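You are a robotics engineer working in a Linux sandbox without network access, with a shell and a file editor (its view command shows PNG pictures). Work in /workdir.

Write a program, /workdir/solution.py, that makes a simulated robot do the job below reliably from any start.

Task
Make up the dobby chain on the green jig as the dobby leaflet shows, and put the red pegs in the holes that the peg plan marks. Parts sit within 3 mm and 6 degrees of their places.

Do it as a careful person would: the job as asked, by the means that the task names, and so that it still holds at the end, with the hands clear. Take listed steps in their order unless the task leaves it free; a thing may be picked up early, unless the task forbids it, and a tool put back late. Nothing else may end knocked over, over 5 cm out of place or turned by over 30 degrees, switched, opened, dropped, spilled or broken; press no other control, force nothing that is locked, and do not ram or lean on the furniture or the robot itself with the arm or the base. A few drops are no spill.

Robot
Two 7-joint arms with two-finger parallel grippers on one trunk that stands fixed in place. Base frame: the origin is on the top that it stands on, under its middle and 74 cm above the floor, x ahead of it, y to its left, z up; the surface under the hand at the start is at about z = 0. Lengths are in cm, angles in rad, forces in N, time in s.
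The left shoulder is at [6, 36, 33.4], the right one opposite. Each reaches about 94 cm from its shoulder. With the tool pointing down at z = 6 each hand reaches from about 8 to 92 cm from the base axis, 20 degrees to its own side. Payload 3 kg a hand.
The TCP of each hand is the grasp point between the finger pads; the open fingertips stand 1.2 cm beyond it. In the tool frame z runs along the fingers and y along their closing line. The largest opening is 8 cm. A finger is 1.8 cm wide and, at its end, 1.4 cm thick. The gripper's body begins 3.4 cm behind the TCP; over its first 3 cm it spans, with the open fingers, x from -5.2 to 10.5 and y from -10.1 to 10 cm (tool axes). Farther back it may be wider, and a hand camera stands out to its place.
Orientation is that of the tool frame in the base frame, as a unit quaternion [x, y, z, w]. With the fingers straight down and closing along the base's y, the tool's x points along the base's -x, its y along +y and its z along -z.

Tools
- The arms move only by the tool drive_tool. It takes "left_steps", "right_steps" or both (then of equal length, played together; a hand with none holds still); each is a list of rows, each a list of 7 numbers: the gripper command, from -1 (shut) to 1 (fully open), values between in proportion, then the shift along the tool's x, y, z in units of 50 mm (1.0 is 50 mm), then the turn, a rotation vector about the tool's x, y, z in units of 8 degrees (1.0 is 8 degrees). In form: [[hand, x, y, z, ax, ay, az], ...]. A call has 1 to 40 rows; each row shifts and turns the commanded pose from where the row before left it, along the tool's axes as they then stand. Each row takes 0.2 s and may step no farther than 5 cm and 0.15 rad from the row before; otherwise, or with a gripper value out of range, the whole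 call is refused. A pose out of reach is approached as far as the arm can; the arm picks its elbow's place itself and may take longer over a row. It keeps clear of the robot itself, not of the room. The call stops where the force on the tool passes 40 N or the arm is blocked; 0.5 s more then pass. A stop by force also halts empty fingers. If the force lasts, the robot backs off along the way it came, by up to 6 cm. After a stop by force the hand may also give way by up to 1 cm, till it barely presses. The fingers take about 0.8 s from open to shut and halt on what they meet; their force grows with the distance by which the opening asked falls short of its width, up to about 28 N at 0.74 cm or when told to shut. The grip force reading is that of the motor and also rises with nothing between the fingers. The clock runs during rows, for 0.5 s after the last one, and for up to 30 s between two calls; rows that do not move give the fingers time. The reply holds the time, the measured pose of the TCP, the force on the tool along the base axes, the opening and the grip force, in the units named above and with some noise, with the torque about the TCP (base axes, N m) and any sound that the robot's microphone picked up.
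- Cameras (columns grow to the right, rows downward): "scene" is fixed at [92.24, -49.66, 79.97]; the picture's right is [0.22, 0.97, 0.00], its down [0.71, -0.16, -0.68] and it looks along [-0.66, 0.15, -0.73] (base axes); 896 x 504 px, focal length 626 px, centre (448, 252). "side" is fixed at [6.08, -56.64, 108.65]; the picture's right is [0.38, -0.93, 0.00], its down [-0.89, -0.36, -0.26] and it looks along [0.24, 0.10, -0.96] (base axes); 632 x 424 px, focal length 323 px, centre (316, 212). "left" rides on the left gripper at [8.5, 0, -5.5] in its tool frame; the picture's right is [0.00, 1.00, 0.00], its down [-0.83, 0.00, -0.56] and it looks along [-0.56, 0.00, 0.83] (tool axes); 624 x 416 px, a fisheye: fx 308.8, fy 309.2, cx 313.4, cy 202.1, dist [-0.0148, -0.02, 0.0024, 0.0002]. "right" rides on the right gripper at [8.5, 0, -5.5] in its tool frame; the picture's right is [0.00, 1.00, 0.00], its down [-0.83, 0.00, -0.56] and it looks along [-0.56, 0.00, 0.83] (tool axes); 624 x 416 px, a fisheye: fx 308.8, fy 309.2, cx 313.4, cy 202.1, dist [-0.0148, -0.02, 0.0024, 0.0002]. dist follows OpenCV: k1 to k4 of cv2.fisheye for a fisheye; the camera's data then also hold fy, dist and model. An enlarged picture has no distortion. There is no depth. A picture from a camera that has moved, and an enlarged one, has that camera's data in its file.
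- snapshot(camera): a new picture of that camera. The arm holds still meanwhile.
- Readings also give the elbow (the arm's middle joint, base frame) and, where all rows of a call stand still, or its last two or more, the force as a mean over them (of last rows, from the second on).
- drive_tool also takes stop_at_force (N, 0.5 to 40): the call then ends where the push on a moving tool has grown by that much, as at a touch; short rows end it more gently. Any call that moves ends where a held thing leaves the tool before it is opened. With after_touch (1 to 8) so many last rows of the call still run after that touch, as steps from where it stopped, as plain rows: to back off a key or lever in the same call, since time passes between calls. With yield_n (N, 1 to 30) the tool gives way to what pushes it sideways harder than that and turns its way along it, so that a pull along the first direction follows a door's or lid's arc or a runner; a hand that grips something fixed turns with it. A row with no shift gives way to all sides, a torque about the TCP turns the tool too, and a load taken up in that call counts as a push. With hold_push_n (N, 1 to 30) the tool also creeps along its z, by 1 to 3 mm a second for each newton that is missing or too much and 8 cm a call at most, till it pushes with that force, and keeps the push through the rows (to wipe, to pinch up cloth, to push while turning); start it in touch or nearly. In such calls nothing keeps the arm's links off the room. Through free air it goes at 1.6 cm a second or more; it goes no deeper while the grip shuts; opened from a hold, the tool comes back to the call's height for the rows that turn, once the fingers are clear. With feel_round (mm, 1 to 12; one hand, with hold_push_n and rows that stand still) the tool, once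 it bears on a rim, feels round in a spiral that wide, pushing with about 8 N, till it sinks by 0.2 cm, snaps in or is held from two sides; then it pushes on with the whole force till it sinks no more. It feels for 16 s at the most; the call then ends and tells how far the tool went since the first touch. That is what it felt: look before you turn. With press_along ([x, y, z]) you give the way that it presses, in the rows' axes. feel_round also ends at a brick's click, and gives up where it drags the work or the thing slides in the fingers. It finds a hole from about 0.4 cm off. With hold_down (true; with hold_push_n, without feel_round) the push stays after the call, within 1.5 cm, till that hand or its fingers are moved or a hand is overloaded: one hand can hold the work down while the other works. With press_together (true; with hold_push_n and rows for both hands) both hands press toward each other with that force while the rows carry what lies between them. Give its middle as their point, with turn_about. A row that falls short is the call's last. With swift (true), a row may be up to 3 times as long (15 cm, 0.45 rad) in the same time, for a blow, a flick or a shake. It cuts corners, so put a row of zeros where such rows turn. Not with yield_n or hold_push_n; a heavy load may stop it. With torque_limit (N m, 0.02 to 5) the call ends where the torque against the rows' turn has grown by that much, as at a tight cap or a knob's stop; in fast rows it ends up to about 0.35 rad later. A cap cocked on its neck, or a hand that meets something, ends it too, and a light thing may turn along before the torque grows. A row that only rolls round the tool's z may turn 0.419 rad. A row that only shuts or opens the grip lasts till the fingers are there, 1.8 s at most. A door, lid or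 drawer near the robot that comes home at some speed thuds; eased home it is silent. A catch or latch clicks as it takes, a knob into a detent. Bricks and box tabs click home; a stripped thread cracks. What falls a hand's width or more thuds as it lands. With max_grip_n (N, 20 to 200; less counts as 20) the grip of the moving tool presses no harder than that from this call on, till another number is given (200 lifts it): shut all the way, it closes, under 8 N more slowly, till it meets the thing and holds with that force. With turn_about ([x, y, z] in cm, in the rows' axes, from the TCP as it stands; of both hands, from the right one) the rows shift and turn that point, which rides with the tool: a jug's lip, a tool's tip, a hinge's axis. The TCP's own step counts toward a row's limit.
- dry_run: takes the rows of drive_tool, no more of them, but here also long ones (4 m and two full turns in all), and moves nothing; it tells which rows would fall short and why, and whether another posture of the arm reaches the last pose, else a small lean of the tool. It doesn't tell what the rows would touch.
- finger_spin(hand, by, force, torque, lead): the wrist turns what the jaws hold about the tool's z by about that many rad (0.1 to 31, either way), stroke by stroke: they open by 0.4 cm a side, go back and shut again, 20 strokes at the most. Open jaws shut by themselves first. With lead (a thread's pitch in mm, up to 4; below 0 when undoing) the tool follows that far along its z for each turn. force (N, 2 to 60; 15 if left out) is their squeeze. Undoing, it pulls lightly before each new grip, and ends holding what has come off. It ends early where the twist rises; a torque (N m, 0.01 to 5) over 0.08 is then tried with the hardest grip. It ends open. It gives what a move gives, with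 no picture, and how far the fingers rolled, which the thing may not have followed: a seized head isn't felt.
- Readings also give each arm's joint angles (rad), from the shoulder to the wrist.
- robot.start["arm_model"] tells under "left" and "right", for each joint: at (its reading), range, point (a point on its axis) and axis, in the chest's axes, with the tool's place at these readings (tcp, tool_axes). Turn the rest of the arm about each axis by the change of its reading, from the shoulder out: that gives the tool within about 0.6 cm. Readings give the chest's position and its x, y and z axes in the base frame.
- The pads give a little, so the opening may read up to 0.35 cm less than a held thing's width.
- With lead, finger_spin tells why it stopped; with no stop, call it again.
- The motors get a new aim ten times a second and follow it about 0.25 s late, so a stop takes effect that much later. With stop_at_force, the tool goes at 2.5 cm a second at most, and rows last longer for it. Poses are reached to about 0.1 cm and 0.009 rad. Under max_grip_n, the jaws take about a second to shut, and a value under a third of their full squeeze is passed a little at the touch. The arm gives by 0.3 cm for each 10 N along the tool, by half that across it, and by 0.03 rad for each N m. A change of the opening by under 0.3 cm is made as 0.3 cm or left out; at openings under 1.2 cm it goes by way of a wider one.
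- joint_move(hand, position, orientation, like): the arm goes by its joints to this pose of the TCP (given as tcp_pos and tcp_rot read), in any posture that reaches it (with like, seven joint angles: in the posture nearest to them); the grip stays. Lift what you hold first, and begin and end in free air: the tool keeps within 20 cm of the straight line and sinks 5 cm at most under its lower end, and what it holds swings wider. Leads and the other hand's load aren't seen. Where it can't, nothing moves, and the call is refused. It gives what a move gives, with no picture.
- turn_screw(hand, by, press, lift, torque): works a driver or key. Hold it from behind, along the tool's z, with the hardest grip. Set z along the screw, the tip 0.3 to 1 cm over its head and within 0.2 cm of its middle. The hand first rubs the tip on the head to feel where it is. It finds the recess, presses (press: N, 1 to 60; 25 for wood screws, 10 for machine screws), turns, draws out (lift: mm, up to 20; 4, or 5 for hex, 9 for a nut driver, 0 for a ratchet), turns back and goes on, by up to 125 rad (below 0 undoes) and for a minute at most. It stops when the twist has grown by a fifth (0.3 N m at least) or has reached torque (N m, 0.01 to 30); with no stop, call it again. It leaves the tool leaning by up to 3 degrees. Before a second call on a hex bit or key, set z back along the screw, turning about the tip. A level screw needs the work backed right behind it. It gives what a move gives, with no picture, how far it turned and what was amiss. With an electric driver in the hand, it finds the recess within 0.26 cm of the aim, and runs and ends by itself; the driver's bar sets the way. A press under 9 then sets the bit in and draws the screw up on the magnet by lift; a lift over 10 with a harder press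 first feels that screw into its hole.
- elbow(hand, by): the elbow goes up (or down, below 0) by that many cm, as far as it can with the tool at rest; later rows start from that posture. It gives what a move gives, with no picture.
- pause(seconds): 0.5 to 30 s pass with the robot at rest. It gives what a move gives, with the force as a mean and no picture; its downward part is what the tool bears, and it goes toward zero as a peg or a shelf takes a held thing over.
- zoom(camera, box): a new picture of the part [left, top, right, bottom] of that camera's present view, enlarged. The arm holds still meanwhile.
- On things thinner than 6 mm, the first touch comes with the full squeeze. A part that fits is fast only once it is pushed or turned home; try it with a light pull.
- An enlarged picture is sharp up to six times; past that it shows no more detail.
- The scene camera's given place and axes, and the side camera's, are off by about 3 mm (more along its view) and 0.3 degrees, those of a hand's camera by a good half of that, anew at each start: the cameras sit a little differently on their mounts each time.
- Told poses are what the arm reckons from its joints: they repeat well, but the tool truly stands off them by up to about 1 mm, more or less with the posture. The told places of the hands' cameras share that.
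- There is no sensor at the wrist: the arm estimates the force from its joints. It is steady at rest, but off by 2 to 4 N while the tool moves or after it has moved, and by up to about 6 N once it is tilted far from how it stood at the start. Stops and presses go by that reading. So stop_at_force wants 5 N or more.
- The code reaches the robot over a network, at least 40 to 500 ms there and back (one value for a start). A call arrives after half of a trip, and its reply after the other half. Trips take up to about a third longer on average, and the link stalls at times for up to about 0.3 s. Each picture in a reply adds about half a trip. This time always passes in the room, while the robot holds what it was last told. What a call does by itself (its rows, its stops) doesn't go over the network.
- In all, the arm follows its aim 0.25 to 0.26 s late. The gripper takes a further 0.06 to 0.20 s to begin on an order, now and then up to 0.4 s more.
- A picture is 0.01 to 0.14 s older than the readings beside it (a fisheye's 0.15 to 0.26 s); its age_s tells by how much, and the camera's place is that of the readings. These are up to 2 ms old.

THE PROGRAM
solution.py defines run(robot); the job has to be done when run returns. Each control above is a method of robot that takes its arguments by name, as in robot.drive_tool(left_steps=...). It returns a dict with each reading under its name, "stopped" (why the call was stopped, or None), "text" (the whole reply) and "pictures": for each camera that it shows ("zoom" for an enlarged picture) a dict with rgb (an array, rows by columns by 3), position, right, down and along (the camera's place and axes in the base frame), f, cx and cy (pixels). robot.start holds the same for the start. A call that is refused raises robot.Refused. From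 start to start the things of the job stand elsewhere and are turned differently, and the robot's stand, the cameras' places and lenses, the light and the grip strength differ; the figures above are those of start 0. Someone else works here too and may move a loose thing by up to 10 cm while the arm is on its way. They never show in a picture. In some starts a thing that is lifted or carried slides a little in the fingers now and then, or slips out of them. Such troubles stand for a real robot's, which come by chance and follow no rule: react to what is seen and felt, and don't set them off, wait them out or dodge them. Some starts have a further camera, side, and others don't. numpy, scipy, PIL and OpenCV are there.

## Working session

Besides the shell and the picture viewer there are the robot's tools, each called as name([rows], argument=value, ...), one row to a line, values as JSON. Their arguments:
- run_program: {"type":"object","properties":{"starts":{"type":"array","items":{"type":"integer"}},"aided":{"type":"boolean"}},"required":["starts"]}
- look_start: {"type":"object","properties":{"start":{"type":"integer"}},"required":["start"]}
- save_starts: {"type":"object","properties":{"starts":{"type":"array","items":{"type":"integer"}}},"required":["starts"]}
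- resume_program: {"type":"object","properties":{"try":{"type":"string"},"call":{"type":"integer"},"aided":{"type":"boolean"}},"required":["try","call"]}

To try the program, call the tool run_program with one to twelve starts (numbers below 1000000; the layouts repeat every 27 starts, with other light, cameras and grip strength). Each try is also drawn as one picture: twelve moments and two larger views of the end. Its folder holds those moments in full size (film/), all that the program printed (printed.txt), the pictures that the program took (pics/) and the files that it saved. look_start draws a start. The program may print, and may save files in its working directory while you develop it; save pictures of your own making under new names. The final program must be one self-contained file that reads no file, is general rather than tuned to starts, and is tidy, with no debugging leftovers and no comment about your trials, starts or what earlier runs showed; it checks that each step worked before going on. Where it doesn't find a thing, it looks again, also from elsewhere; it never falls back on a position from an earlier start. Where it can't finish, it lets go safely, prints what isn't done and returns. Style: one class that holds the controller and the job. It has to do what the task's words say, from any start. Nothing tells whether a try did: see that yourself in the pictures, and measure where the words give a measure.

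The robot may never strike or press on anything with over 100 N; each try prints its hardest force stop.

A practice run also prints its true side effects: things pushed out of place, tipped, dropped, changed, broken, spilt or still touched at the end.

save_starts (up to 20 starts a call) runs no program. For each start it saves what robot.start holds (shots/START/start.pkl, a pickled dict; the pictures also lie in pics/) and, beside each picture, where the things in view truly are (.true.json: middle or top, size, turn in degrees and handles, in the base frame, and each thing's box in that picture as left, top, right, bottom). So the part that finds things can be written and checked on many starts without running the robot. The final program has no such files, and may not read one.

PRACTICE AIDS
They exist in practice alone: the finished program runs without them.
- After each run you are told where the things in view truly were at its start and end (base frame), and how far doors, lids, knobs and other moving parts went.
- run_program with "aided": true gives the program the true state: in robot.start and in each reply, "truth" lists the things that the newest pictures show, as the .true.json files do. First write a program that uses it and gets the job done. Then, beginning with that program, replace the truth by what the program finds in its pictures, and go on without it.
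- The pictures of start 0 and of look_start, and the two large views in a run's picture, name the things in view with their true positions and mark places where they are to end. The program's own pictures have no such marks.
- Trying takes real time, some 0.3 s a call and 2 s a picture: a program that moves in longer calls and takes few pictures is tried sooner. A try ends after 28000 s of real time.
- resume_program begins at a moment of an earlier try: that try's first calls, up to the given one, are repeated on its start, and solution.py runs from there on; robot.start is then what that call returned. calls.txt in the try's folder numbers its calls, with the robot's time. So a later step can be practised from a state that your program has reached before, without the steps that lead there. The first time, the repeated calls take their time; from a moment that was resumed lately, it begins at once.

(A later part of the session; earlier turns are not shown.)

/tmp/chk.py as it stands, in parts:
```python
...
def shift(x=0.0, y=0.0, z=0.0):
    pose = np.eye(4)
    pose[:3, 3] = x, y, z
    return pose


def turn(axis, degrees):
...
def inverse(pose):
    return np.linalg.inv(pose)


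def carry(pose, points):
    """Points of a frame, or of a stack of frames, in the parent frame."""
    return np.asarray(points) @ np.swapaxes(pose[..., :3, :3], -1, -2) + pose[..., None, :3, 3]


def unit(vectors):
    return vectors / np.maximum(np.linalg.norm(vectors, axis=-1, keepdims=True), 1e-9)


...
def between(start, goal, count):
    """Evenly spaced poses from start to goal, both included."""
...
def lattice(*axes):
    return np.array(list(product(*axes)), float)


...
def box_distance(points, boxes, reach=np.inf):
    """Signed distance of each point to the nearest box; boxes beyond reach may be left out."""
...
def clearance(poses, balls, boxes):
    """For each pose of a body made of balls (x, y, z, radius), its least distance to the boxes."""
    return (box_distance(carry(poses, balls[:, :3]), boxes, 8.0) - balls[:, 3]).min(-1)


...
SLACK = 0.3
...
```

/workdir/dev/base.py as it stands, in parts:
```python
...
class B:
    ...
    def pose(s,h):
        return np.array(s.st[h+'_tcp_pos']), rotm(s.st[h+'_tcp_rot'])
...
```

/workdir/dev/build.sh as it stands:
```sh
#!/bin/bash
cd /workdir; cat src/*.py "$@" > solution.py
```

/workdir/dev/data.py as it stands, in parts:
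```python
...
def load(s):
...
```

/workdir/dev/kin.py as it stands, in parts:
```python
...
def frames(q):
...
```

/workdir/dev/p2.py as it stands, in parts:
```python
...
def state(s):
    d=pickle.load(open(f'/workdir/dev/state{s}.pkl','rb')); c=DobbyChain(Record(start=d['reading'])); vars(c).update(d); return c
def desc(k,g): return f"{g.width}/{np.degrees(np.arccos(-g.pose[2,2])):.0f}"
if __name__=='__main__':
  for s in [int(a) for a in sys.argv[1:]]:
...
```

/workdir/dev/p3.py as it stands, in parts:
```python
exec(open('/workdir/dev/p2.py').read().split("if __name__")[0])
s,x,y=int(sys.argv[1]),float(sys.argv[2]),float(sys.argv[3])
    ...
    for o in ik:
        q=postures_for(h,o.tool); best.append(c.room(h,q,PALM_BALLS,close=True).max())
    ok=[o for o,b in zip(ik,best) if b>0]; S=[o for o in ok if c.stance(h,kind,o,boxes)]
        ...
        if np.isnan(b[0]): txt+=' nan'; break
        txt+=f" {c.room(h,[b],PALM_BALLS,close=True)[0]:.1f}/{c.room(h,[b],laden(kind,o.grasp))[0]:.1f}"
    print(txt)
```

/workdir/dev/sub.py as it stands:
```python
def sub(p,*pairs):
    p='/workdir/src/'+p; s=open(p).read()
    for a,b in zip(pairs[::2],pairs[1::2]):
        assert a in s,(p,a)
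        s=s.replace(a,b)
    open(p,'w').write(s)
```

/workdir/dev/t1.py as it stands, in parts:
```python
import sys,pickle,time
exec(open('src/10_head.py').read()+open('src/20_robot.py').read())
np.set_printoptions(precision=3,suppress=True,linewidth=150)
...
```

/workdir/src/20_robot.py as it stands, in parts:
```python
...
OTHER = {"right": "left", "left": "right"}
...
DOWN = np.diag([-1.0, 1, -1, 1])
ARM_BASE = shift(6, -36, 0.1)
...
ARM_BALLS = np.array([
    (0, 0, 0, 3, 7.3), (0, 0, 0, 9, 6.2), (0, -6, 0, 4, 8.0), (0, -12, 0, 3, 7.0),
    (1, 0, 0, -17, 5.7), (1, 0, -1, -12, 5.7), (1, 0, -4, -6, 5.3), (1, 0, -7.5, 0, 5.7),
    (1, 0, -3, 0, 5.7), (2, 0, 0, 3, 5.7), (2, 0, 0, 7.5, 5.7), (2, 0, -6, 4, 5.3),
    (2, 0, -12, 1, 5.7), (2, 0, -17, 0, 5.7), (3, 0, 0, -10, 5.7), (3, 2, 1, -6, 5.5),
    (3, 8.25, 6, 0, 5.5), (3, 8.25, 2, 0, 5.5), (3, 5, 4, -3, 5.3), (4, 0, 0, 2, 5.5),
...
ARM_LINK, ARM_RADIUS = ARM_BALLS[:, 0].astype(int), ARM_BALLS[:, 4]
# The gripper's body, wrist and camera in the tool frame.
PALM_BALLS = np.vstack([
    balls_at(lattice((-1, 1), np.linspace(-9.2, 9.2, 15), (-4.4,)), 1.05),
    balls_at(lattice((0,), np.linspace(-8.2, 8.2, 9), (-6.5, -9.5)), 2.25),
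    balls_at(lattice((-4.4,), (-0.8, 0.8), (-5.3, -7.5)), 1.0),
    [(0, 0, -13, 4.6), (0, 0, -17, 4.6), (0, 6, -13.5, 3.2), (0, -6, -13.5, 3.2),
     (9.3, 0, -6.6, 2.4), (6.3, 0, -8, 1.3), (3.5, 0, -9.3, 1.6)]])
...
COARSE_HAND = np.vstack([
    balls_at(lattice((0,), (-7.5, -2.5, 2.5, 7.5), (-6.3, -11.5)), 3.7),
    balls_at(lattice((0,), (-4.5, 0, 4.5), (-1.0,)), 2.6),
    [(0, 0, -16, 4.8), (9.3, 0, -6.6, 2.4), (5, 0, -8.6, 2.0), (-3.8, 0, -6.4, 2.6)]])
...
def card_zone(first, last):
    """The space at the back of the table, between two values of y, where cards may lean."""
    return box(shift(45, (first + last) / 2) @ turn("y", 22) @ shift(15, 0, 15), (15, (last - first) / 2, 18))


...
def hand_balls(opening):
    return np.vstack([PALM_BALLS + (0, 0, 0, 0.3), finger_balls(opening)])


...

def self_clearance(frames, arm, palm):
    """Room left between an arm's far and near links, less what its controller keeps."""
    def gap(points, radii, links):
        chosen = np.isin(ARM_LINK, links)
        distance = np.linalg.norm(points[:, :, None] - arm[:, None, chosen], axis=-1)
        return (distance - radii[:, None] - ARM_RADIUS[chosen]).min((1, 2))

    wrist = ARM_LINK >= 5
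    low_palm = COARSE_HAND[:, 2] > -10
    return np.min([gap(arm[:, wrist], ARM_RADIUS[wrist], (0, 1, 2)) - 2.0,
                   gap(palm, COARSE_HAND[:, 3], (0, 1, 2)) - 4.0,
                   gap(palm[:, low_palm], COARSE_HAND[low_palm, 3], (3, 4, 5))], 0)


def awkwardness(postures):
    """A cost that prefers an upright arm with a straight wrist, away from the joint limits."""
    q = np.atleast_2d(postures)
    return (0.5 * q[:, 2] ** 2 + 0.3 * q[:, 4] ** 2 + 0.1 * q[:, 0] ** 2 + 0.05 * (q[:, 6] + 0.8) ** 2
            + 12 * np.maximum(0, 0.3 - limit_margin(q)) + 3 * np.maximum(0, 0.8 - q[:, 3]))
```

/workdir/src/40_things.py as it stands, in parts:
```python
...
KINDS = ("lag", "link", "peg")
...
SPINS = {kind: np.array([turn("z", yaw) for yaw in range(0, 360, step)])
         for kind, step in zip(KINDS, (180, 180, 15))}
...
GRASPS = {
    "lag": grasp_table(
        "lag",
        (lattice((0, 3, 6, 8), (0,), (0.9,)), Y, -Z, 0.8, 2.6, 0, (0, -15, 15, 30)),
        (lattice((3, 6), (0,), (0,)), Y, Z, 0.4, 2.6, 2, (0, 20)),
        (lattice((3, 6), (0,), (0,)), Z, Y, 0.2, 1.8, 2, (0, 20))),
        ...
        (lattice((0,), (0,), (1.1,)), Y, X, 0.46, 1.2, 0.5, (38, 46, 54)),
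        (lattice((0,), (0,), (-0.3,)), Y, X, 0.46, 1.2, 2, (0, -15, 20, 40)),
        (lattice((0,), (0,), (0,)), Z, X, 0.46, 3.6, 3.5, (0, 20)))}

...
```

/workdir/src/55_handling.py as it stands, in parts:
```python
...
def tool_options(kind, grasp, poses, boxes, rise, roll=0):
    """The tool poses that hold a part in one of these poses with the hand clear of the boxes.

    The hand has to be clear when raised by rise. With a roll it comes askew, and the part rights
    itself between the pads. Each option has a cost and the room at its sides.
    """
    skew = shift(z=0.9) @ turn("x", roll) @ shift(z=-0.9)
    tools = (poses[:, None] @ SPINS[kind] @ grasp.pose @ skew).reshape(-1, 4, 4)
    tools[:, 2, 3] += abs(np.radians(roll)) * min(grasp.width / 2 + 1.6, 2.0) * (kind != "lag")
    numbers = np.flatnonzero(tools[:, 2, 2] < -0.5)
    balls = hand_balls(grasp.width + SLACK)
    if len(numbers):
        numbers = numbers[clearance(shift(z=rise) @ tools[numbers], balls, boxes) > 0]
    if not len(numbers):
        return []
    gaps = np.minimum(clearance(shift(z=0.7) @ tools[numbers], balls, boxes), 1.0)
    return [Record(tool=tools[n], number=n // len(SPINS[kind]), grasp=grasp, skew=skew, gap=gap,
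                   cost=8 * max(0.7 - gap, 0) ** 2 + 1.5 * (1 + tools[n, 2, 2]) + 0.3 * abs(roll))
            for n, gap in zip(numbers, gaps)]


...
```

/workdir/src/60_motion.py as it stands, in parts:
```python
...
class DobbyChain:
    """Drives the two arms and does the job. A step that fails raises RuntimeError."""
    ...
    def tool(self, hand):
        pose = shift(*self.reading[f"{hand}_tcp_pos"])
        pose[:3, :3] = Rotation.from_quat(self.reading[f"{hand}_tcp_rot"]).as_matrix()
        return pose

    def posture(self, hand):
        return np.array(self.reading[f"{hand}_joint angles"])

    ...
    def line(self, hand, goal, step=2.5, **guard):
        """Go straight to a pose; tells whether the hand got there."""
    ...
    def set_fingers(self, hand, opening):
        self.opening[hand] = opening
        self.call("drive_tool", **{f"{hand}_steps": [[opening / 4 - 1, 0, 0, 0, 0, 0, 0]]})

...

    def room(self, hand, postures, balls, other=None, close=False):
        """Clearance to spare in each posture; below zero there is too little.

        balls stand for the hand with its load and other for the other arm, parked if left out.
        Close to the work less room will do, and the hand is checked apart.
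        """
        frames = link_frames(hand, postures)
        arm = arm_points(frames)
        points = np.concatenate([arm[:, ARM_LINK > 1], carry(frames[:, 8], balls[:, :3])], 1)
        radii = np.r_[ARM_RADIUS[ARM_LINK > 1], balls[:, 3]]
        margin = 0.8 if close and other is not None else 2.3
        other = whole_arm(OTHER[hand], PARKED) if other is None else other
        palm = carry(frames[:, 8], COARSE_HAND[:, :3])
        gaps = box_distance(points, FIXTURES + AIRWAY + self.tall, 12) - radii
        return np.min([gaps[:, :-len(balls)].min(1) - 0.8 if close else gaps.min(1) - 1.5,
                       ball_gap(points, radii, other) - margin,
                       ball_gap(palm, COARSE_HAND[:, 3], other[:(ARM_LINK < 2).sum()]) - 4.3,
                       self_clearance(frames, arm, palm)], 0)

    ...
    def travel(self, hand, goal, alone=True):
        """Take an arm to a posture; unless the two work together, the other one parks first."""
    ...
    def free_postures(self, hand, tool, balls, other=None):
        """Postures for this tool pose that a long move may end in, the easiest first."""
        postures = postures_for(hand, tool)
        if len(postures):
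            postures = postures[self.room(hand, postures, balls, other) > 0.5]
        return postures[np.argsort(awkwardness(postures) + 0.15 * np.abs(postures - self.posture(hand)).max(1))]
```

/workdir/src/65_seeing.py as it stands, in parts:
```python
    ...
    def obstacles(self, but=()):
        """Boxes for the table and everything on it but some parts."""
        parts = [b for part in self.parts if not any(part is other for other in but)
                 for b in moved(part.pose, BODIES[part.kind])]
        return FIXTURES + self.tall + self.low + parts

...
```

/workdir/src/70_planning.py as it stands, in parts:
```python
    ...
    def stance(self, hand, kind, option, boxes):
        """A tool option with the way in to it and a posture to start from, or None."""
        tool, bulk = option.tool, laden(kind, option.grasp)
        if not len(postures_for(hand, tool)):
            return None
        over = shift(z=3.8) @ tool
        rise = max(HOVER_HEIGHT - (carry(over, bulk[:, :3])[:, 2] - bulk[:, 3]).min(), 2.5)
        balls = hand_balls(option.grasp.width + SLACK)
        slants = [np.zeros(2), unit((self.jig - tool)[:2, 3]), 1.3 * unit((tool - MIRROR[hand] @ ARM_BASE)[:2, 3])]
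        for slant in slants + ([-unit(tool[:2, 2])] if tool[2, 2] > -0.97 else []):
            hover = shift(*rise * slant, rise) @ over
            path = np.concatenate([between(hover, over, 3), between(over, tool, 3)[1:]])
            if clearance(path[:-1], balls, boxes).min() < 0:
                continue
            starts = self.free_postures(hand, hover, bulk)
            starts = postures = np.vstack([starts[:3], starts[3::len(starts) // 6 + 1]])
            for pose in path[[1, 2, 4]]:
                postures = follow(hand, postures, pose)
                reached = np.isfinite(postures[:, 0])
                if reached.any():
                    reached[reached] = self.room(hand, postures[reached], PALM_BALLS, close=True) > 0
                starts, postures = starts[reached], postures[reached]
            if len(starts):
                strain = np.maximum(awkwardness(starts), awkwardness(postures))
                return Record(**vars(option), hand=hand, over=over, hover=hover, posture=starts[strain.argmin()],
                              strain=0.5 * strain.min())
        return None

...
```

```bash
cd /workdir && cat > dev/exp_dry.py <<'E'

import re, pickle, time
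def run(robot):
    s=DobbyChain(robot); out=[]; rng=np.random.default_rng(5)
    T=s.tool('left')
    if T[0,3]>30: s.line('left',shift(-4,0,42-T[2,3])@T,4)
    s.tall=[card_zone(-200,200)]
    h='left'; n=0
    while n<45:
        b=rng.uniform(0,50)
        tilt=rng.uniform(28,58); lean=b+rng.uniform(-25,25)
        R=turn('z',lean)@turn('y',tilt)@turn('z',rng.choice([0,180,rng.uniform(0,360)])+rng.normal(0,12))@DOWN
        u=turn('z',b)[:3,0]; z=rng.uniform(1.3,5)
        if (carry(shift(0,0,z)@R,PALM_BALLS[:,:3])[:,2]-PALM_BALLS[:,3]).min()<0: continue
        P=shift(*(np.array([6,-36,17])+27*u))@R; A=shift(*(np.array([6,-36,z])+25*u))@R; G=shift(*(np.array([6,-36,z])+7*u))@R
        q=s.free_postures(h,P,COARSE_HAND)
        if not len(q): continue
        q=q[0]
        if awkwardness(q)[0]>3: continue
        try: s.travel(h,q)
        except RuntimeError as e: print(e); continue
        n+=1
        for w in (8.0,2.2):
            s.set_fingers(h,w)
            poses=np.concatenate([between(s.tool(h),A,5),between(A,G,37)[1:]])
            steps=inverse(poses[:-1])@poses[1:]
            rows=np.c_[np.full(40,w/4-1),steps[:,:3,3]/5,Rotation.from_matrix(steps[:,:3,:3]).as_rotvec(degrees=True)/8].tolist()
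            t=robot.dry_run(**{h+'_steps':rows})['text']
            out.append(dict(h=h,w=w,poses=poses,q=s.posture(h),other=s.posture(OTHER[h]),text=t))
    pickle.dump(out,open('dry.pkl','wb')); print(len(out))
E
dev/build.sh dev/exp_dry.py
```

```text
(no output)
```

run_program(starts=[0], aided=true)

```text
start 0: the program ran to its end; ended at 309 s after 237 calls; force stops 0; side effects: none; picture: runs/018_start0/film.png
truly, at the start (base frame, cm): dobby lag middle [30.5, -15.0, 0.9], turned 3.0 degrees; dobby lag middle [29.1, -8.2, 0.9], turned 3.0 degrees; dobby lag middle [37.7, -3.0, 0.9], turned 0.0 degrees; dobby lag middle [19.4, 4.1, 0.9], turned 10.0 degrees; brass link middle [19.9, -67.0, 1.1], turned -160.0 degrees; brass link middle [20.1, -42.8, 1.1], turned -33.0 degrees; brass link middle [46.6, -66.7, 1.1], turned 80.0 degrees; brass link middle [17.7, -51.8, 1.1], turned 53.0 degrees; brass link middle [14.9, -64.7, 1.1], turned -19.0 degrees; brass link middle [28.3, -77.2, 1.1], turned 118.0 degrees; dobby peg middle [26.5, -48.4, 1.8], turned -122.0 degrees; dobby peg middle [18.4, -32.4, 0.6], turned 94.0 degrees; dobby peg middle [43.8, -45.4, 1.8], turned 15.0 degrees; dobby peg middle [48.0, -42.0, 1.8], turned 132.0 degrees; dobby peg middle [48.1, -76.0, 1.8], turned -118.0 degrees; dobby peg middle [26.9, -82.0, 1.8], turned 27.0 degrees
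truly, at the end (base frame, cm): dobby lag middle [30.5, -15.0, 0.9], turned 3.0 degrees; dobby lag middle [29.1, -8.2, 0.9], turned 3.0 degrees; dobby lag middle [37.7, -3.0, 0.9], turned 0.0 degrees; dobby lag middle [19.4, 4.1, 0.9], turned 10.0 degrees; brass link middle [19.9, -67.0, 1.1], turned -160.0 degrees; brass link middle [20.1, -42.8, 1.1], turned -33.0 degrees; brass link middle [46.6, -66.7, 1.1], turned 80.0 degrees; brass link middle [17.7, -51.8, 1.1], turned 53.0 degrees; brass link middle [14.9, -64.7, 1.1], turned -19.0 degrees; brass link middle [28.3, -77.2, 1.1], turned 118.0 degrees; dobby peg middle [26.5, -48.4, 1.8], turned -122.0 degrees; dobby peg middle [18.4, -32.4, 0.6], turned 94.0 degrees; dobby peg middle [43.8, -45.4, 1.8], turned 15.0 degrees; dobby peg middle [48.0, -42.0, 1.8], turned 132.0 degrees; dobby peg middle [48.1, -76.0, 1.8], turned -118.0 degrees; dobby peg middle [26.9, -82.0, 1.8], turned 27.0 degrees
90
```

```bash
cd /workdir && cat > dev/q11.py <<'E'
exec(open('/workdir/dev/d3.py').read())
import re
from scipy.optimize import least_squares
E=[]
for o in pickle.load(open('runs/018_start0/dry.pkl','rb')):
    m=re.search(r'\(row (\d+): ([^;]*); short by ([\d.]+)',o['text']); P=o['poses']
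    if not m: print('ok'); continue
    k=int(m.group(1)); p=P[k].copy(); p[:3,3]-=unit(P[k][:3,3]-P[k-1][:3,3])*float(m.group(3))
    E.append(Record(w=o['w'],why=m.group(2),p=p))
R=np.array([np.hypot(e.p[0,3]-6,e.p[1,3]+36) for e in E]).reshape(-1,2)
print((R[:,0]-R[:,1]).round(1)); print(R[:,1].round(1)); print({e.why for e in E})
pickle.dump(E,open('dev/dry2.pkl','wb'))
E
python3 dev/q11.py
```

```text
[0.  0.5 0.  0.  0.  0.  0.  0.  0.  1.  0.  0.  0.  0.  0.  0.  0.  0.3 0.  0.  0.  0.  0.  0.  0.  0.6 0.5 1.5 0.  0.4 0.  0.  0.  1.8 0.  0.  1.2 0.  0.  0.  0.  0.
 0.  0.3 0. ]
[16.9 12.5 14.5 15.9 13.4 13.  15.  12.  16.3 13.  14.4 14.9 14.9 12.9 13.4 14.3 16.  13.5 14.5 16.  14.  16.5 12.  13.  12.5 14.9 12.5 13.5 13.4 12.5 15.  12.5 13.3
 13.  13.5 15.5 12.8 14.5 15.  12.  16.  15.  14.5 12.  14. ]
{"the arm would meet the robot's body"}
```

```bash
cd /workdir && cat > dev/q12.py <<'E'
exec(open('/workdir/dev/d3.py').read())
from scipy.optimize import least_squares
D=pickle.load(open('dev/dry.pkl','rb')); E=pickle.load(open('dev/dry2.pkl','rb'))
L=[d for d in D if d.h=='left' and d.q is not None and np.isfinite(d.q[0]) and 'body' in d.why]
P=np.array([d.p for d in L]+[e.p for e in E]); W=np.array([8.0]*len(L)+[e.w for e in E])
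def gaps(x,P,W):
    S=x.reshape(-1,4); out=[]
    for i,s in enumerate(S):
        for side in (1,-1):
            pt=np.c_[np.full(len(P),s[0]),side*(s[1]+(W/2 if i==0 else 0*W)),np.full(len(P),s[2])]
            g=np.einsum('nij,nj->ni',P[:,:3,:3],pt)+P[:,:3,3]
            out.append(np.hypot(g[:,0]-6,g[:,1]+36)-s[3])
    return np.array(out).T
rng=np.random.default_rng(0)
for n in (4,5):
  best=None
  for t in range(8):
    x0=(np.array([(0,.8,.5,11.4),(0,8.1,-4.9,12.6),(10.4,1,-6.7,10.8),(-5.7,1.7,-4.1,9.8),(0,0,-4,13)][:n],float)+rng.normal(0,.5,(n,4))).ravel()
    r=least_squares(lambda x:np.r_[gaps(x,P,W).min(1),0.02*(x-x0)],x0,loss='soft_l1',f_scale=.2)
    if best is None or r.cost<best.cost: best=r
  G=gaps(best.x,P,W); g=G.min(1); print(n,np.percentile(g,[0,2,10,50,90,98,100]).round(2),best.x.reshape(-1,4).round(1).tolist(),np.bincount(G.argmin(1)//2),np.percentile(g[W<8],[0,10,50,90,100]).round(2))
E
OMP_NUM_THREADS=1 python3 dev/q12.py
```

```text
4 [-2.65 -0.6  -0.3  -0.    0.26  0.35  0.47] [[-0.0, 0.9, 0.4, 11.6], [0.0, 8.0, -4.9, 12.7], [8.9, 0.4, -7.0, 12.3], [-5.9, 1.8, -4.1, 9.6]] [ 89 135 116  52] [-0.51 -0.27 -0.01  0.21  0.37]
5 [-2.45 -0.66 -0.3   0.02  0.25  0.32  0.4 ] [[0.0, 0.8, 0.5, 11.6], [0.0, 8.0, -4.9, 12.6], [9.7, 0.7, -7.0, 11.5], [-5.6, 1.7, -4.2, 9.9], [2.5, 0.0, -4.6, 14.8]] [ 81 134  98  52  27] [-0.62 -0.29  0.03  0.16  0.31]
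```

```bash
cd /workdir && cat > /tmp/e.py <<'E'
exec(open('dev/sub.py').read())
sub('20_robot.py',
'''def self_clearance(frames, arm, palm):
    """Room left between an arm's far and near links, less what its controller keeps."""
    def gap(points, radii, links):
        chosen = np.isin(ARM_LINK, links)
        distance''','''def column_clearance(tools, opening):
    """Room left between a hand and the arms' upright columns, less what its controller keeps."""
    guards = np.array([(0, opening / 2 + 0.9, 0.4, 11.6), (0, 8, -4.9, 12.7), (8.9, 0.4, -7, 12.3),
                       (-5.9, 1.8, -4.1, 9.6)])
    guards = np.vstack([guards, guards * (1, -1, 1, 1)])
    x, y, z = np.moveaxis(carry(tools, guards[:, :3]), -1, 0)
    distance = np.linalg.norm([x - ARM_BASE[0, 3], np.abs(y) + ARM_BASE[1, 3], np.maximum(z - 30, 0)], axis=0)
    return (distance - guards[:, 3]).min(-1) - 0.3


def self_clearance(frames, arm, palm):
    """Room left between an arm's far and near links, less what its controller keeps."""
    def gap(points, radii, chosen):
        distance''',
'''    return np.min([gap(arm[:, wrist], ARM_RADIUS[wrist], (0, 1, 2)) - 2.0,
                   gap(palm, COARSE_HAND[:, 3], (0, 1, 2)) - 4.0,
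                   gap(palm[:, low_palm], COARSE_HAND[low_palm, 3], (3, 4, 5))], 0)''',
'''    return np.min([gap(arm[:, wrist], ARM_RADIUS[wrist], ARM_LINK <= 2) - 2.0,
                   gap(palm, COARSE_HAND[:, 3], SHOULDER | (ARM_LINK == 2)) - 4.0,
                   gap(palm[:, low_palm], COARSE_HAND[low_palm, 3], np.isin(ARM_LINK, (3, 4, 5)))], 0)''',
'''# The gripper's body, wrist and camera in the tool frame.''',
'''SHOULDER = (ARM_LINK == 1) & (ARM_BALLS[:, 3] > -10)
# The gripper's body, wrist and camera in the tool frame.''')
sub('60_motion.py',
'''other=None, close=False):''','''other=None, close=False, opening=8.0):''',
'''other[:(ARM_LINK < 2).sum()]) - 4.3,
''','''other[np.flatnonzero(SHOULDER)]) - 4.3,
                       column_clearance(frames[:, 8], opening),
''')
sub('55_handling.py',
'''    numbers = np.flatnonzero(tools[:, 2, 2] < -0.5)
''','''    numbers = np.flatnonzero((tools[:, 2, 2] < -0.5) & (column_clearance(tools, grasp.width + 1.3) > 0))
''')
sub('70_planning.py',
'''self.room(hand, postures[reached], PALM_BALLS, close=True) > 0''',
'''self.room(hand, postures[reached], PALM_BALLS, close=True,
                                                 opening=option.grasp.width + 1.3) > 0''')
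sub('40_things.py',
'''1.2, 2, (0, -15, 20, 40)),
        (lattice((0,), (0,), (0,)), Z, X, 0.46, 3.6, 3.5, (0, 20)))''','''1.2, 2, (0, -15, 20, 40, 50)),
        (lattice((0,), (0,), (0,)), Z, X, 0.46, 3.6, 3.5, (0, 20, 40, 50)))''')
E
python3 /tmp/e.py; export OMP_NUM_THREADS=1; (python3 dev/p2.py 0 22 4 > /tmp/a.txt 2>&1 &  python3 dev/p2.py 11 16 9 > /tmp/b.txt 2>&1; wait); cat /tmp/a.txt /tmp/b.txt
```

```text
0:
  lag [29.16 -8.16  0.9 ] up1.0 l2.6/0 tilt0 gap0.95/0.27 price2.8 strain0.2 t1
  lag [37.75 -2.97  0.9 ] up1.0 l2.6/0 tilt0 gap1.00/0.27 price2.7 strain0.1 t1
  link [ 17.89 -51.91   1.1 ] up1.0 r1.15/30 tilt30 gap1.00/1.00 price5.1 strain1.7 t4
  link [ 15.1  -64.78   1.1 ] up1.0 r1.15/15 tilt15 gap1.00/1.00 price3.0 strain1.0 t2
  link [ 46.82 -66.75   1.1 ] up1.0 r1.15/15 tilt15 gap1.00/1.00 price2.6 strain0.0 t1
  link [ 20.27 -42.84   1.1 ] up1.0 r4.0/0>rest[33.57 -0.97  1.1 ] tilt7 gap0.89/1.00 price11.9 strain2.2 t1
  link [33.57 -0.97  1.1 ] up1.0 r1.15/15 tilt15 gap1.00/1.00 price3.5 strain0.1 t1
  peg [ 26.61 -48.48   1.8 ] up1.0 r1.2/15 tilt15 gap0.84/1.00 price3.5 strain2.3 t2
  peg [ 35.79 -74.42   1.8 ] up1.0 r1.2/0 tilt0 gap1.00/0.92 price2.7 strain0.0 t1
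  peg [ 48.36 -76.08   1.8 ] up1.0 r1.2/0 tilt0 gap1.00/1.00 price3.5 strain0.0 t1
  peg [ 48.13 -41.95   1.8 ] up1.0 r1.2/0 tilt0 gap1.00/0.92 price3.6 strain0.0 t1
  peg [ 27.14 -82.07   1.8 ] up1.0 r1.2/0 tilt0 gap1.00/0.72 price3.8 strain0.1 t1
  peg [ 47.56 -36.87   1.8 ] up1.0 r1.2/0 tilt0 gap1.00/1.00 price4.0 strain0.0 t0
  FAIL no way was found to take hold of a peg [(array([ 18.56, -32.53,   0.6 ]), array([-1.,  0.,  0.]))] t0 
  total 29
22:
  lag [27.37 37.59  0.9 ] up1.0 r2.6/15 tilt15 gap1.00/1.00 price3.6 strain1.4 t2
  lag [40.14 29.43  0.9 ] up1.0 r2.6/0 tilt0 gap1.00/0.27 price2.6 strain0.1 t1
  lag [35.4 44.3  0.9] up1.0 l2.6/15 tilt15 gap1.00/0.27 price3.6 strain0.7 t0
  link [ 9.75 -0.7   1.1 ] up1.0 r1.15/44 tilt44 gap0.69/0.90 price8.1 strain0.1 t4
  link [ 28.82 -37.92   1.1 ] up1.0 r1.15/15 tilt15 gap1.00/1.00 price3.4 strain1.9 t2
  link [ 45.17 -32.63   1.1 ] up1.0 r1.15/0 tilt7 gap0.53/0.94 price4.2 strain0.7 t1
  peg [ 19.33 -31.46   1.8 ] up1.0 l1.2/20 tilt20 gap1.00/0.90 price2.7 strain0.3 t1
  peg [19.72  0.6   0.6 ] up0.0 l1.2/90>r1.2/0 tilt0 gap0.84/1.00 price6.2 strain0.4 t2 
  total 33
4:
  lag [ 39.76 -12.33   0.9 ] up1.0 l2.6/0 tilt0 gap1.00/0.27 price2.9 strain0.2 t1
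  lag [ 47.16 -34.86   0.9 ] up1.0 r2.6/15 tilt17 gap0.47/0.27 price7.9 strain0.2 t0
  link [ 18.63 -44.53   1.1 ] up1.0 r1.15/44 tilt44 gap0.83/1.00 price7.3 strain1.8 t2
  link [ 13.78 -54.03   1.1 ] up1.0 r1.15/15 tilt15 gap1.00/1.00 price4.7 strain2.8 t2
  link [ 46.43 -74.     1.1 ] up1.0 r1.15/15 tilt15 gap1.00/1.00 price2.9 strain0.0 t1
  link [ 37.09 -49.04   1.1 ] up-1.0 r4.0/180>rest[33.51 -1.04  1.1 ] tilt0 gap0.68/0.85 price4.8 strain1.2 t2
  link [33.51 -1.04  1.1 ] up-1.0 l4.0/180>r1.15/0 tilt0 gap0.85/0.94 price5.5 strain0.0 t2
  peg [  4.94 -58.36   1.8 ] up1.0 r1.2/15 tilt15 gap1.00/1.00 price4.0 strain2.1 t2
  peg [ 13.67 -58.63   1.8 ] up1.0 r1.2/15 tilt15 gap1.00/0.58 price4.2 strain2.1 t1
  peg [ 25.4  -48.59   1.8 ] up1.0 r1.2/15 tilt15 gap1.00/0.61 price4.6 strain1.9 t1
  peg [ 30.44 -73.79   1.8 ] up1.0 r1.2/0 tilt0 gap1.00/1.00 price3.5 strain0.0 t1
  peg [ 46.3 -62.7   1.8] up1.0 r1.2/0 tilt0 gap0.91/0.92 price3.7 strain0.0 t1
  peg [ 26.77 -47.47   0.6 ] up0.0 r1.2/90>l1.2/0 tilt0 gap0.84/1.00 price9.1 strain2.2 t3
  FAIL no way was found to take hold of a peg [(array([ 18.5 , -30.71,   1.8 ]), array([0., 0., 1.]))] t0 
  total 31
11:
  lag [ 36.89 -12.68   0.9 ] up1.0 r2.6/15 tilt15 gap1.00/1.00 price3.9 strain0.1 t1
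  lag [34.27 -6.41  0.9 ] up1.0 r2.6/15 tilt15 gap1.00/0.27 price4.1 strain0.1 t1
  lag [ 34.17 -18.22   0.9 ] up1.0 r2.6/15 tilt15 gap1.00/0.27 price6.2 strain0.3 t1
  link [ 23.83 -57.3    1.1 ] up1.0 r1.15/30 tilt31 gap0.60/1.00 price6.2 strain0.3 t1
  link [ 20.01 -56.16   1.1 ] up-1.0 r4.0/160>l1.15/0 tilt20 gap0.56/0.94 price6.6 strain1.7 t3
  link [ 45.07 -52.71   0.59] up0.0 r4.0/90>rest[32.9  -7.07  0.59] tilt0 gap0.86/0.86 price3.9 strain0.0 t2
  link [32.9  -7.07  0.59] up0.0 l4.0/105>r1.15/0 tilt15 gap0.86/0.94 price6.1 strain0.3 t9
  peg [ 15.08 -49.74   1.8 ] up1.0 r1.2/30 tilt30 gap1.00/0.81 price5.8 strain2.1 t3
  peg [ 16.74 -59.99   1.8 ] up1.0 r1.2/15 tilt15 gap1.00/0.69 price2.9 strain1.5 t2
  peg [ 20.24 -65.33   1.8 ] up1.0 r1.2/15 tilt15 gap0.67/1.00 price2.8 strain0.3 t1
  peg [ 48.11 -69.14   1.8 ] up1.0 r1.2/0 tilt0 gap1.00/0.92 price3.6 strain0.0 t1
  peg [ 47.47 -54.     1.8 ] up1.0 r1.2/0 tilt0 gap1.00/1.00 price3.8 strain0.0 t1
  peg [ 44.13 -48.11   1.8 ] up1.0 r1.2/0 tilt0 gap0.87/1.00 price4.0 strain0.0 t0
  FAIL no way was found to take hold of a peg [(array([ 18.79, -32.  ,   0.6 ]), array([-1.,  0.,  0.]))] t0 
  total 42
16:
  lag [32.91 -7.46  0.9 ] up1.0 l2.6/0 tilt0 gap1.00/0.27 price2.7 strain0.1 t1
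  lag [ 23.4  -17.26   0.9 ] up1.0 l2.6/0 tilt0 gap0.51/0.27 price3.1 strain0.1 t1
  link [ 27.26 -72.01   1.1 ] up1.0 r4.0/0 tilt0 gap0.71/0.88 price7.3 strain0.1 t4
  link [  4.35 -60.12   1.1 ] up1.0 r1.15/15 tilt15 gap1.00/1.00 price4.1 strain2.2 t3
  link [ 13.2  -63.78   1.1 ] up1.0 r1.15/15 tilt15 gap1.00/1.00 price4.2 strain1.3 t1
  link [ 48.55 -77.34   1.1 ] up1.0 r1.15/15 tilt15 gap0.64/1.00 price3.4 strain0.0 t1
  peg [  4.72 -53.79   1.8 ] up1.0 r1.2/30 tilt30 gap1.00/1.00 price4.9 strain1.6 t2
  peg [ 18.68 -49.11   1.8 ] up1.0 r1.2/30 tilt30 gap1.00/1.00 price5.1 strain2.2 t2
  peg [ 12.63 -72.74   1.8 ] up1.0 r1.2/0 tilt0 gap1.00/0.83 price3.2 strain0.6 t1
  peg [ 46.85 -53.8    1.8 ] up1.0 r1.2/0 tilt0 gap1.00/0.92 price2.8 strain0.0 t1
  peg [ 22.42 -80.25   1.8 ] up1.0 r1.2/0 tilt0 gap1.00/0.92 price3.7 strain0.1 t1
  peg [ 46.61 -37.89   1.8 ] up1.0 r1.2/0 tilt0 gap1.00/0.72 price3.8 strain0.0 t1
  peg [ 48.99 -43.02   1.8 ] up1.0 r1.2/0 tilt0 gap1.00/1.00 price4.0 strain0.0 t0
  FAIL no way was found to take hold of a peg [(array([ 19.2 , -41.03,   1.8 ]), array([0., 0., 1.]))] t0 
  total 28
9:
  lag [37.61 -7.15  0.9 ] up1.0 l2.6/0 tilt0 gap0.25/0.27 price4.3 strain0.1 t1
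  lag [33.53 -2.77  0.9 ] up1.0 l2.6/0 tilt0 gap1.00/0.27 price2.9 strain0.1 t0
  link [ 23.88 -58.7    0.59] up0.0 r4.0/90>rest[33.53 -1.68  0.59] tilt0 gap0.18/0.86 price10.4 strain2.0 t2
  link [33.53 -1.68  0.59] up0.0 r4.0/105>l1.15/0 tilt15 gap0.86/0.94 price3.2 strain0.1 t4
  FAIL no way was found to take hold of a link [(array([ 33.54, -49.39,   1.1 ]), array([ 0.,  0., -1.]))] t1
  peg [ 13.97 -49.03   1.8 ] up1.0 r1.2/42 tilt42 gap1.00/1.00 price6.4 strain1.3 t3
  peg [ 13.59 -53.36   1.8 ] up1.0 r1.2/30 tilt30 gap1.00/1.00 price5.0 strain2.2 t2
  peg [ 18.35 -47.27   1.8 ] up1.0 r1.2/30 tilt30 gap1.00/1.00 price5.8 strain2.5 t2
  peg [ 28.55 -46.17   1.8 ] up1.0 r1.2/30 tilt30 gap0.64/0.81 price4.4 strain1.5 t2
  peg [ 18.14 -55.51   1.8 ] up1.0 r1.2/15 tilt15 gap1.00/0.58 price4.4 strain2.3 t2
  peg [ 54.84 -76.57   1.8 ] up1.0 r1.2/0 tilt0 gap0.95/0.92 price2.6 strain0.1 t1
  peg [ 25.9  -76.07   1.8 ] up1.0 r1.2/0 tilt0 gap1.00/0.92 price3.7 strain0.1 t1
  peg [ 18.68 -76.94   1.8 ] up1.0 r1.2/0 tilt0 gap1.00/0.72 price3.9 strain0.1 t1
  peg [ 35.47 -79.89   1.8 ] up1.0 r1.2/0 tilt0 gap1.00/1.00 price4.0 strain0.0 t1
  peg [ 49.84 -43.78   1.8 ] up1.0 r1.2/0 tilt0 gap1.00/0.92 price4.0 strain0.0 t1 
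  total 34
```

```bash
cd /workdir && export OMP_NUM_THREADS=1; sed -i 's/c.room(h,q,PALM_BALLS,close=True)/c.room(h,q,PALM_BALLS,close=True,opening=o.grasp.width+1.3)/; s/c.room(h,\[b\],PALM_BALLS,close=True)/c.room(h,[b],PALM_BALLS,close=True,opening=o.grasp.width+1.3)/' dev/p3.py; python3 dev/p3.py 0 18.5 -32.5 left;  python3 dev/p3.py 4 18.5 -30.7; python3 dev/p3.py 16 19.2 -41 
```

```text
[[-0.0, 0.06, -1.0, 18.56], [-0.0, -1.0, -0.06, -32.53], [-1.0, 0.0, 0.0, 0.6]]
0 options
right ik 0 room 0 None stance 0 []
left ik 0 room 0 None stance 0 []
[[1.0, 0.0, 0.0, 18.5], [0.0, 1.0, 0.0, -30.71], [0.0, 0.0, 1.0, 1.8]]
14 options
right ik 14 room 12 0.5542385243513201 stance 7 [('1.2/40', 1, 0, 1), ('1.2/42', 1, 0, 1), ('1.2/54', 1, 0, 1)]
left ik 14 room 14 0.5577043037149287 stance 14 [('1.2/20', 1, 0, 1), ('1.2/40', 1, 0, 1), ('1.2/42', 1, 0, 1), ('1.2/54', 1, 0, 1)]
[[1.0, 0.0, 0.0, 19.2], [0.0, 1.0, 0.0, -41.03], [0.0, 0.0, 1.0, 1.8]]
30 options
right ik 29 room 28 1.1835239262378259 stance 15 [('1.2/40', 1, 0, 1), ('1.2/42', 1, 0, 1), ('1.2/54', 1, 0, 1)]
left ik 3 room 2 0.8509469009569033 stance 1 [('1.2/40', 1, 0, 1)]
```

```bash
cd /workdir && export OMP_NUM_THREADS=1; cat > dev/p6.py <<'E'
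exec(open('/workdir/dev/p2.py').read().split("if __name__")[0])
s,x,y=int(sys.argv[1]),float(sys.argv[2]),float(sys.argv[3])
c=state(s); part=min(c.parts,key=lambda p:np.hypot(*p.pose[:2,3]-(x,y))); kind=part.kind
boxes=c.obstacles(but=[p for p in c.parts if KINDS.index(p.kind)<KINDS.index(kind) or p is part])
for g in GRASPS[kind]:
    T=(part.pose@SPINS[kind]@g.pose); T=T[T[:,2,2]<-.5]
    if not len(T): continue
    cc=column_clearance(T,g.width+1.3); cl=clearance(T,hand_balls(g.width+SLACK),boxes); n=np.argmax(np.minimum(cc,cl))
    print(desc(kind,g),f"{g.penalty:.1f} column {cc[n]:.2f} boxes {cl[n]:.2f}",T[n,:3,3],T[n,:3,2],T[n,:3,0])
E
python3 dev/p6.py 4 18.5 -30.7; python3 dev/p6.py 0 18.5 -32.5
```

```text
1.2/0 0.0 column -2.17 boxes 1.53 [ 18.5  -30.71   3.3 ] [ 0.  0. -1.] [0.5  0.87 0.  ]
1.2/15 0.2 column -2.94 boxes 0.62 [ 18.52 -30.64   3.49] [-0.07 -0.25 -0.97] [-0.25 -0.93  0.26]
1.2/20 0.4 column -0.47 boxes 1.26 [ 18.59 -30.66   3.54] [-0.3  -0.17 -0.94] [ 0.81  0.47 -0.34]
1.2/30 0.9 column -1.73 boxes 0.93 [ 18.54 -30.57   3.59] [-0.13 -0.48 -0.87] [-0.22 -0.84  0.5 ]
1.2/0 1.5 column -2.17 boxes 1.75 [ 18.5  -30.71   3.9 ] [ 0.  0. -1.] [0.5  0.87 0.  ]
1.2/42 1.7 column -0.61 boxes 1.49 [ 18.69 -30.76   3.59] [-0.65  0.17 -0.74] [-0.72  0.19  0.67]
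1.2/20 1.9 column -2.52 boxes 1.23 [ 18.53 -30.61   4.14] [-0.09 -0.33 -0.94] [-0.24 -0.91  0.34]
1.2/52 1.9 column 1.13 boxes -2.88 [ 19.02 -29.81   3.08] [-0.39 -0.68 -0.62] [ 0.31  0.53 -0.79]
1.2/44 2.6 column 0.05 boxes -1.30 [ 18.77 -29.73   3.12] [-0.18 -0.67 -0.72] [ 0.19  0.69 -0.69]
1.2/54 2.8 column 0.91 boxes -0.01 [ 18.74 -30.71   3.53] [-0.81  0.   -0.59] [-0.59  0.    0.81]
1.2/40 3.1 column -0.91 boxes 2.33 [ 18.69 -30.76   4.2 ] [-0.62  0.17 -0.77] [-0.74  0.2   0.64]
1.2/36 3.3 column -0.51 boxes -0.21 [ 18.75 -29.77   3.14] [-0.15 -0.57 -0.81] [ 0.21  0.78 -0.59]
1.2/50 3.6 column -2.10 boxes -3.89 [ 19.23 -31.45   1.69] [-0.54  0.54 -0.64] [ 0.45 -0.45 -0.77]
1.2/40 4.4 column 1.15 boxes -1.89 [ 19.   -29.85   1.73] [-0.32 -0.56 -0.77] [ 0.38  0.66 -0.64]
1.2/42 1.7 column -9.42 boxes -8.02 [ 16.77 -32.75   0.77] [ 0.72  0.38 -0.58] [-0.69  0.33 -0.64]
1.2/52 1.9 column -5.23 boxes -4.50 [ 17.23 -31.88   1.34] [ 0.65 -0.52 -0.56] [0.76 0.49 0.44]
1.2/128 1.9 column -0.25 boxes -1.98 [ 17.61 -32.07   1.5 ] [-0.59 -0.43 -0.68] [-0.81  0.26  0.53]
1.2/90 2.0 column -1.93 boxes -0.90 [ 18.83 -32.14   1.24] [ 0.03 -0.5  -0.87] [ 1.    0.06 -0.  ]
1.2/90 2.0 column -3.72 boxes -3.62 [ 18.82 -31.99   1.12] [ 0.05 -0.71 -0.71] [-1.   -0.06  0.  ]
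1.2/105 2.2 column -1.02 boxes -0.41 [ 18.92 -32.27   1.5 ] [-0.24 -0.27 -0.93] [ 0.97 -0.   -0.25]
1.2/75 2.2 column -5.91 boxes -3.77 [ 18.74 -31.86   1.26] [ 0.3  -0.66 -0.68] [-0.95 -0.24 -0.18]
1.2/70 2.4 column -3.39 boxes -1.22 [ 18.72 -32.03   1.44] [ 0.37 -0.45 -0.81] [0.93 0.23 0.3 ]
1.2/110 2.4 column -2.13 boxes -1.22 [ 18.93 -32.02   1.44] [-0.31 -0.49 -0.81] [-0.95  0.11  0.3 ]
1.2/44 2.6 column -5.42 boxes -4.04 [ 17.21 -32.11   1.48] [ 0.74 -0.3  -0.6 ] [0.67 0.4  0.62]
1.2/136 2.6 column -0.57 boxes -1.22 [ 17.66 -32.32   1.59] [-0.71 -0.23 -0.67] [-0.71  0.14  0.69]
1.2/54 2.8 column -9.74 boxes -7.30 [ 16.82 -32.47   0.77] [ 0.62 -0.53 -0.57] [-0.78 -0.47 -0.42]
1.2/40 3.1 column -9.15 boxes -8.54 [ 16.17 -32.78   0.77] [ 0.74  0.37 -0.56] [-0.67  0.34 -0.66]
1.2/36 3.3 column -5.25 boxes -4.66 [ 17.19 -32.13   1.44] [ 0.83 -0.24 -0.51] [0.56 0.44 0.7 ]
1.2/144 3.3 column -0.31 boxes -1.97 [ 17.7  -32.59   1.57] [-0.81 -0.05 -0.59] [-0.59 -0.04  0.81]
3.6/90 3.5 column -4.09 boxes -1.49 [ 18.52 -31.89   0.97] [ 0.06 -0.86 -0.5 ] [ 0.03 -0.5   0.87]
3.6/90 3.5 column -4.83 boxes -3.49 [ 18.52 -32.01   1.12] [ 0.05 -0.71 -0.71] [-0.05  0.71 -0.71]
1.2/50 3.6 column -4.05 boxes -2.53 [ 18.63 -32.01   1.5 ] [ 0.67 -0.34 -0.66] [0.74 0.37 0.56]
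1.2/130 3.6 column -0.41 boxes -0.83 [ 19.03 -32.23   1.6 ] [-0.63 -0.24 -0.74] [-0.78  0.12  0.62]
3.6/90 3.9 column -4.55 boxes -1.74 [ 18.52 -31.96   1.39] [ 0.05 -0.76 -0.64] [ 0.04 -0.64  0.77]
3.6/90 3.9 column -4.87 boxes -2.45 [ 18.51 -31.74   1.18] [ 0.04 -0.64 -0.77] [-0.05  0.76 -0.64]
1.2/40 4.4 column -3.97 boxes -3.43 [ 18.6  -32.03   1.47] [ 0.79 -0.27 -0.56] [0.62 0.42 0.66]
1.2/140 4.4 column 0.52 boxes -1.46 [ 19.09 -32.5    1.6 ] [-0.76 -0.05 -0.64] [-0.64 -0.04  0.77]
3.6/90 5.1 column -4.44 boxes -1.59 [ 18.53 -32.08   1.55] [ 0.05 -0.82 -0.57] [ 0.04 -0.57  0.82]
3.6/90 5.1 column -4.17 boxes -4.79 [ 18.49 -31.5    0.79] [ 0.05 -0.76 -0.64] [-0.04  0.64 -0.77]
3.6/90 5.9 column -4.84 boxes -2.03 [ 18.54 -32.3    1.6 ] [ 0.05 -0.76 -0.64] [ 0.04 -0.64  0.77]
3.6/90 5.9 column -4.70 boxes -2.79 [ 18.49 -31.53   0.83] [ 0.04 -0.64 -0.77] [-0.05  0.76 -0.64]
```

```bash
cd /workdir && export OMP_NUM_THREADS=1; cat > dev/p6.py <<'E'
exec(open('/workdir/dev/p2.py').read().split("if __name__")[0])
s,x,y=int(sys.argv[1]),float(sys.argv[2]),float(sys.argv[3])
c=state(s); part=min(c.parts,key=lambda p:np.hypot(*p.pose[:2,3]-(x,y))); kind=part.kind
boxes=c.obstacles(but=[p for p in c.parts if KINDS.index(p.kind)<=KINDS.index(kind)])
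for g in GRASPS[kind]:
    T=(part.pose@SPINS[kind]@g.pose); T=T[T[:,2,2]<-.5]
    if not len(T): continue
    B=hand_balls(g.width+SLACK)
    cc=column_clearance(T,g.width+1.3); cl=clearance(T,B,boxes); n=np.argmax(np.minimum(cc,cl))
    if min(cc[n],cl[n])<-1.6: continue
    k=np.argmin([clearance(T[n],B,[b]) for b in boxes]); j=np.argmin(box_distance(carry(T[n],B[:,:3]),[boxes[k]])-B[:,3])
    print(desc(kind,g),f"{g.penalty:.1f} column {cc[n]:.2f} boxes {cl[n]:.2f}",T[n,:3,3],T[n,:3,2],boxes[k].pose[:3,3],B[j])
E
python3 dev/p6.py 4 18.5 -30.7; python3 dev/p6.py 0 18.5 -32.5;  python3 dev/p6.py 9 33.5 -49.4
```

```text
1.2/20 0.4 column -0.47 boxes 1.26 [ 18.59 -30.66   3.54] [-0.3  -0.17 -0.94] [ 29.07 -23.83   1.3 ] [ 9.3  0.  -6.6  2.7]
1.2/42 1.7 column -0.61 boxes 1.49 [ 18.69 -30.76   3.59] [-0.65  0.17 -0.74] [ 32.6  -33.04   0.4 ] [-4.4 -0.8 -5.3  1.3]
1.2/44 2.6 column 0.05 boxes -1.30 [ 18.77 -29.73   3.12] [-0.18 -0.67 -0.72] [ 35.   0. -15.] [ 9.3  0.  -6.6  2.7]
1.2/54 2.8 column 0.91 boxes -0.01 [ 18.74 -30.71   3.53] [-0.81  0.   -0.59] [ 32.6  -33.04   0.4 ] [-4.4 -0.8 -5.3  1.3]
1.2/40 3.1 column -0.91 boxes 2.33 [ 18.69 -30.76   4.2 ] [-0.62  0.17 -0.77] [ 32.6  -33.04   0.4 ] [-4.4 -0.8 -5.3  1.3]
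1.2/36 3.3 column -0.51 boxes -0.21 [ 18.75 -29.77   3.14] [-0.15 -0.57 -0.81] [ 32.6  -33.04   0.4 ] [ 9.3  0.  -6.6  2.7]
1.2/105 2.2 column -1.02 boxes -0.41 [ 18.92 -32.27   1.5 ] [-0.24 -0.27 -0.93] [ 35.   0. -15.] [ 0.9 -2.2  1.2  0. ]
1.2/136 2.6 column -0.57 boxes -1.22 [ 17.66 -32.32   1.59] [-0.71 -0.23 -0.67] [ 32.8  -32.98   0.4 ] [-4.4  0.8 -5.3  1.3]
1.2/130 3.6 column -0.41 boxes -0.83 [ 19.03 -32.23   1.6 ] [-0.63 -0.24 -0.74] [ 32.8  -32.98   0.4 ] [-1.    9.2  -4.4   1.35]
1.2/140 4.4 column 0.52 boxes -1.46 [ 19.09 -32.5    1.6 ] [-0.76 -0.05 -0.64] [ 32.8  -32.98   0.4 ] [-4.4 -0.8 -5.3  1.3]
4.0/180 1.5 column 9.80 boxes -1.53 [ 33.54 -49.39   1.35] [ 0.  0. -1.] [ 33.56 -54.76   0.67] [ 0.9  -3.6   0.54  0.  ]
4.0/165 1.7 column 9.51 boxes -1.45 [ 33.49 -49.45   1.54] [ 0.15  0.21 -0.97] [ 33.56 -54.76   0.67] [ 0.9  -3.6   0.54  0.  ]
4.0/160 1.9 column 9.43 boxes -1.42 [ 33.48 -49.47   1.59] [ 0.2   0.28 -0.94] [ 33.56 -54.76   0.67] [-0.9   3.6   0.54  0.  ]
4.0/180 2.1 column 9.92 boxes -1.13 [ 33.83 -48.99   1.35] [ 0.  0. -1.] [ 33.56 -54.76   0.67] [ 0.9 -3.6  1.2  0. ]
4.0/180 2.1 column 9.92 boxes -1.13 [ 33.83 -48.99   1.35] [ 0.  0. -1.] [ 33.56 -54.76   0.67] [-0.9  3.6  1.2  0. ]
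4.0/165 2.3 column 9.61 boxes -1.05 [ 33.79 -49.05   1.54] [ 0.15  0.21 -0.97] [ 33.56 -54.76   0.67] [ 0.9  -3.6   0.54  0.  ]
4.0/165 2.3 column 10.31 boxes -1.29 [ 33.88 -48.92   1.54] [-0.15 -0.21 -0.97] [ 33.56 -54.76   0.67] [-0.9  3.6  1.2  0. ]
4.0/160 2.5 column 10.45 boxes -1.33 [ 33.9  -48.9    1.59] [-0.2  -0.28 -0.94] [ 33.56 -54.76   0.67] [ 0.9 -3.6  1.2  0. ]
4.0/160 2.5 column 9.52 boxes -1.02 [ 33.77 -49.07   1.59] [ 0.2   0.28 -0.94] [ 33.56 -54.76   0.67] [-0.9   3.6   0.54  0.  ]
1.15/180 2.5 column 8.21 boxes -0.34 [ 32.69 -48.77   1.35] [ 0.  0. -1.] [ 33.56 -54.76   0.67] [-0.9  -2.17  1.2   0.  ]
1.15/180 2.5 column 13.57 boxes -0.34 [ 32.69 -48.77   1.35] [ 0.  0. -1.] [ 33.56 -54.76   0.67] [0.9  2.17 1.2  0.  ]
1.15/165 2.7 column 6.67 boxes -0.46 [ 32.63 -48.72   1.54] [ 0.21 -0.15 -0.97] [ 33.56 -54.76   0.67] [-0.9  -2.17  1.2   0.  ]
1.15/165 2.7 column 14.89 boxes -0.39 [ 32.76 -48.81   1.54] [-0.21  0.15 -0.97] [ 33.56 -54.76   0.67] [ 0.9   2.17 -0.11  0.  ]
1.15/160 2.9 column 11.16 boxes -0.39 [ 32.78 -48.83   1.59] [-0.28  0.2  -0.94] [ 33.56 -54.76   0.67] [-0.9  -2.17 -0.11  0.  ]
1.15/160 2.9 column 12.43 boxes -0.49 [ 32.61 -48.71   1.59] [ 0.28 -0.2  -0.94] [ 33.56 -54.76   0.67] [0.9  2.17 1.2  0.  ]
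4.0/140 3.1 column 9.23 boxes -1.23 [ 33.43 -49.54   1.65] [ 0.38  0.52 -0.77] [ 33.56 -54.76   0.67] [-0.9   3.6   0.54  0.  ]
4.0/140 3.7 column 11.01 boxes -1.17 [ 33.95 -48.83   1.65] [-0.38 -0.52 -0.77] [ 33.52 -44.58   1.4 ] [-4.4 -0.8 -5.3  1.3]
4.0/140 3.7 column 9.28 boxes -1.17 [ 33.72 -49.14   1.65] [ 0.38  0.52 -0.77] [ 33.56 -54.76   0.67] [-0.9   3.6  -0.11  0.  ]
1.15/140 4.1 column 14.83 boxes -0.77 [ 32.85 -48.88   1.65] [-0.52  0.38 -0.77] [ 33.56 -54.76   0.67] [-4.4 -0.8 -5.3  1.3]
1.15/140 4.1 column 12.14 boxes -1.22 [ 32.54 -48.65   1.65] [ 0.52 -0.38 -0.77] [ 33.52 -44.58   1.4 ] [-4.4 -0.8 -5.3  1.3]
```

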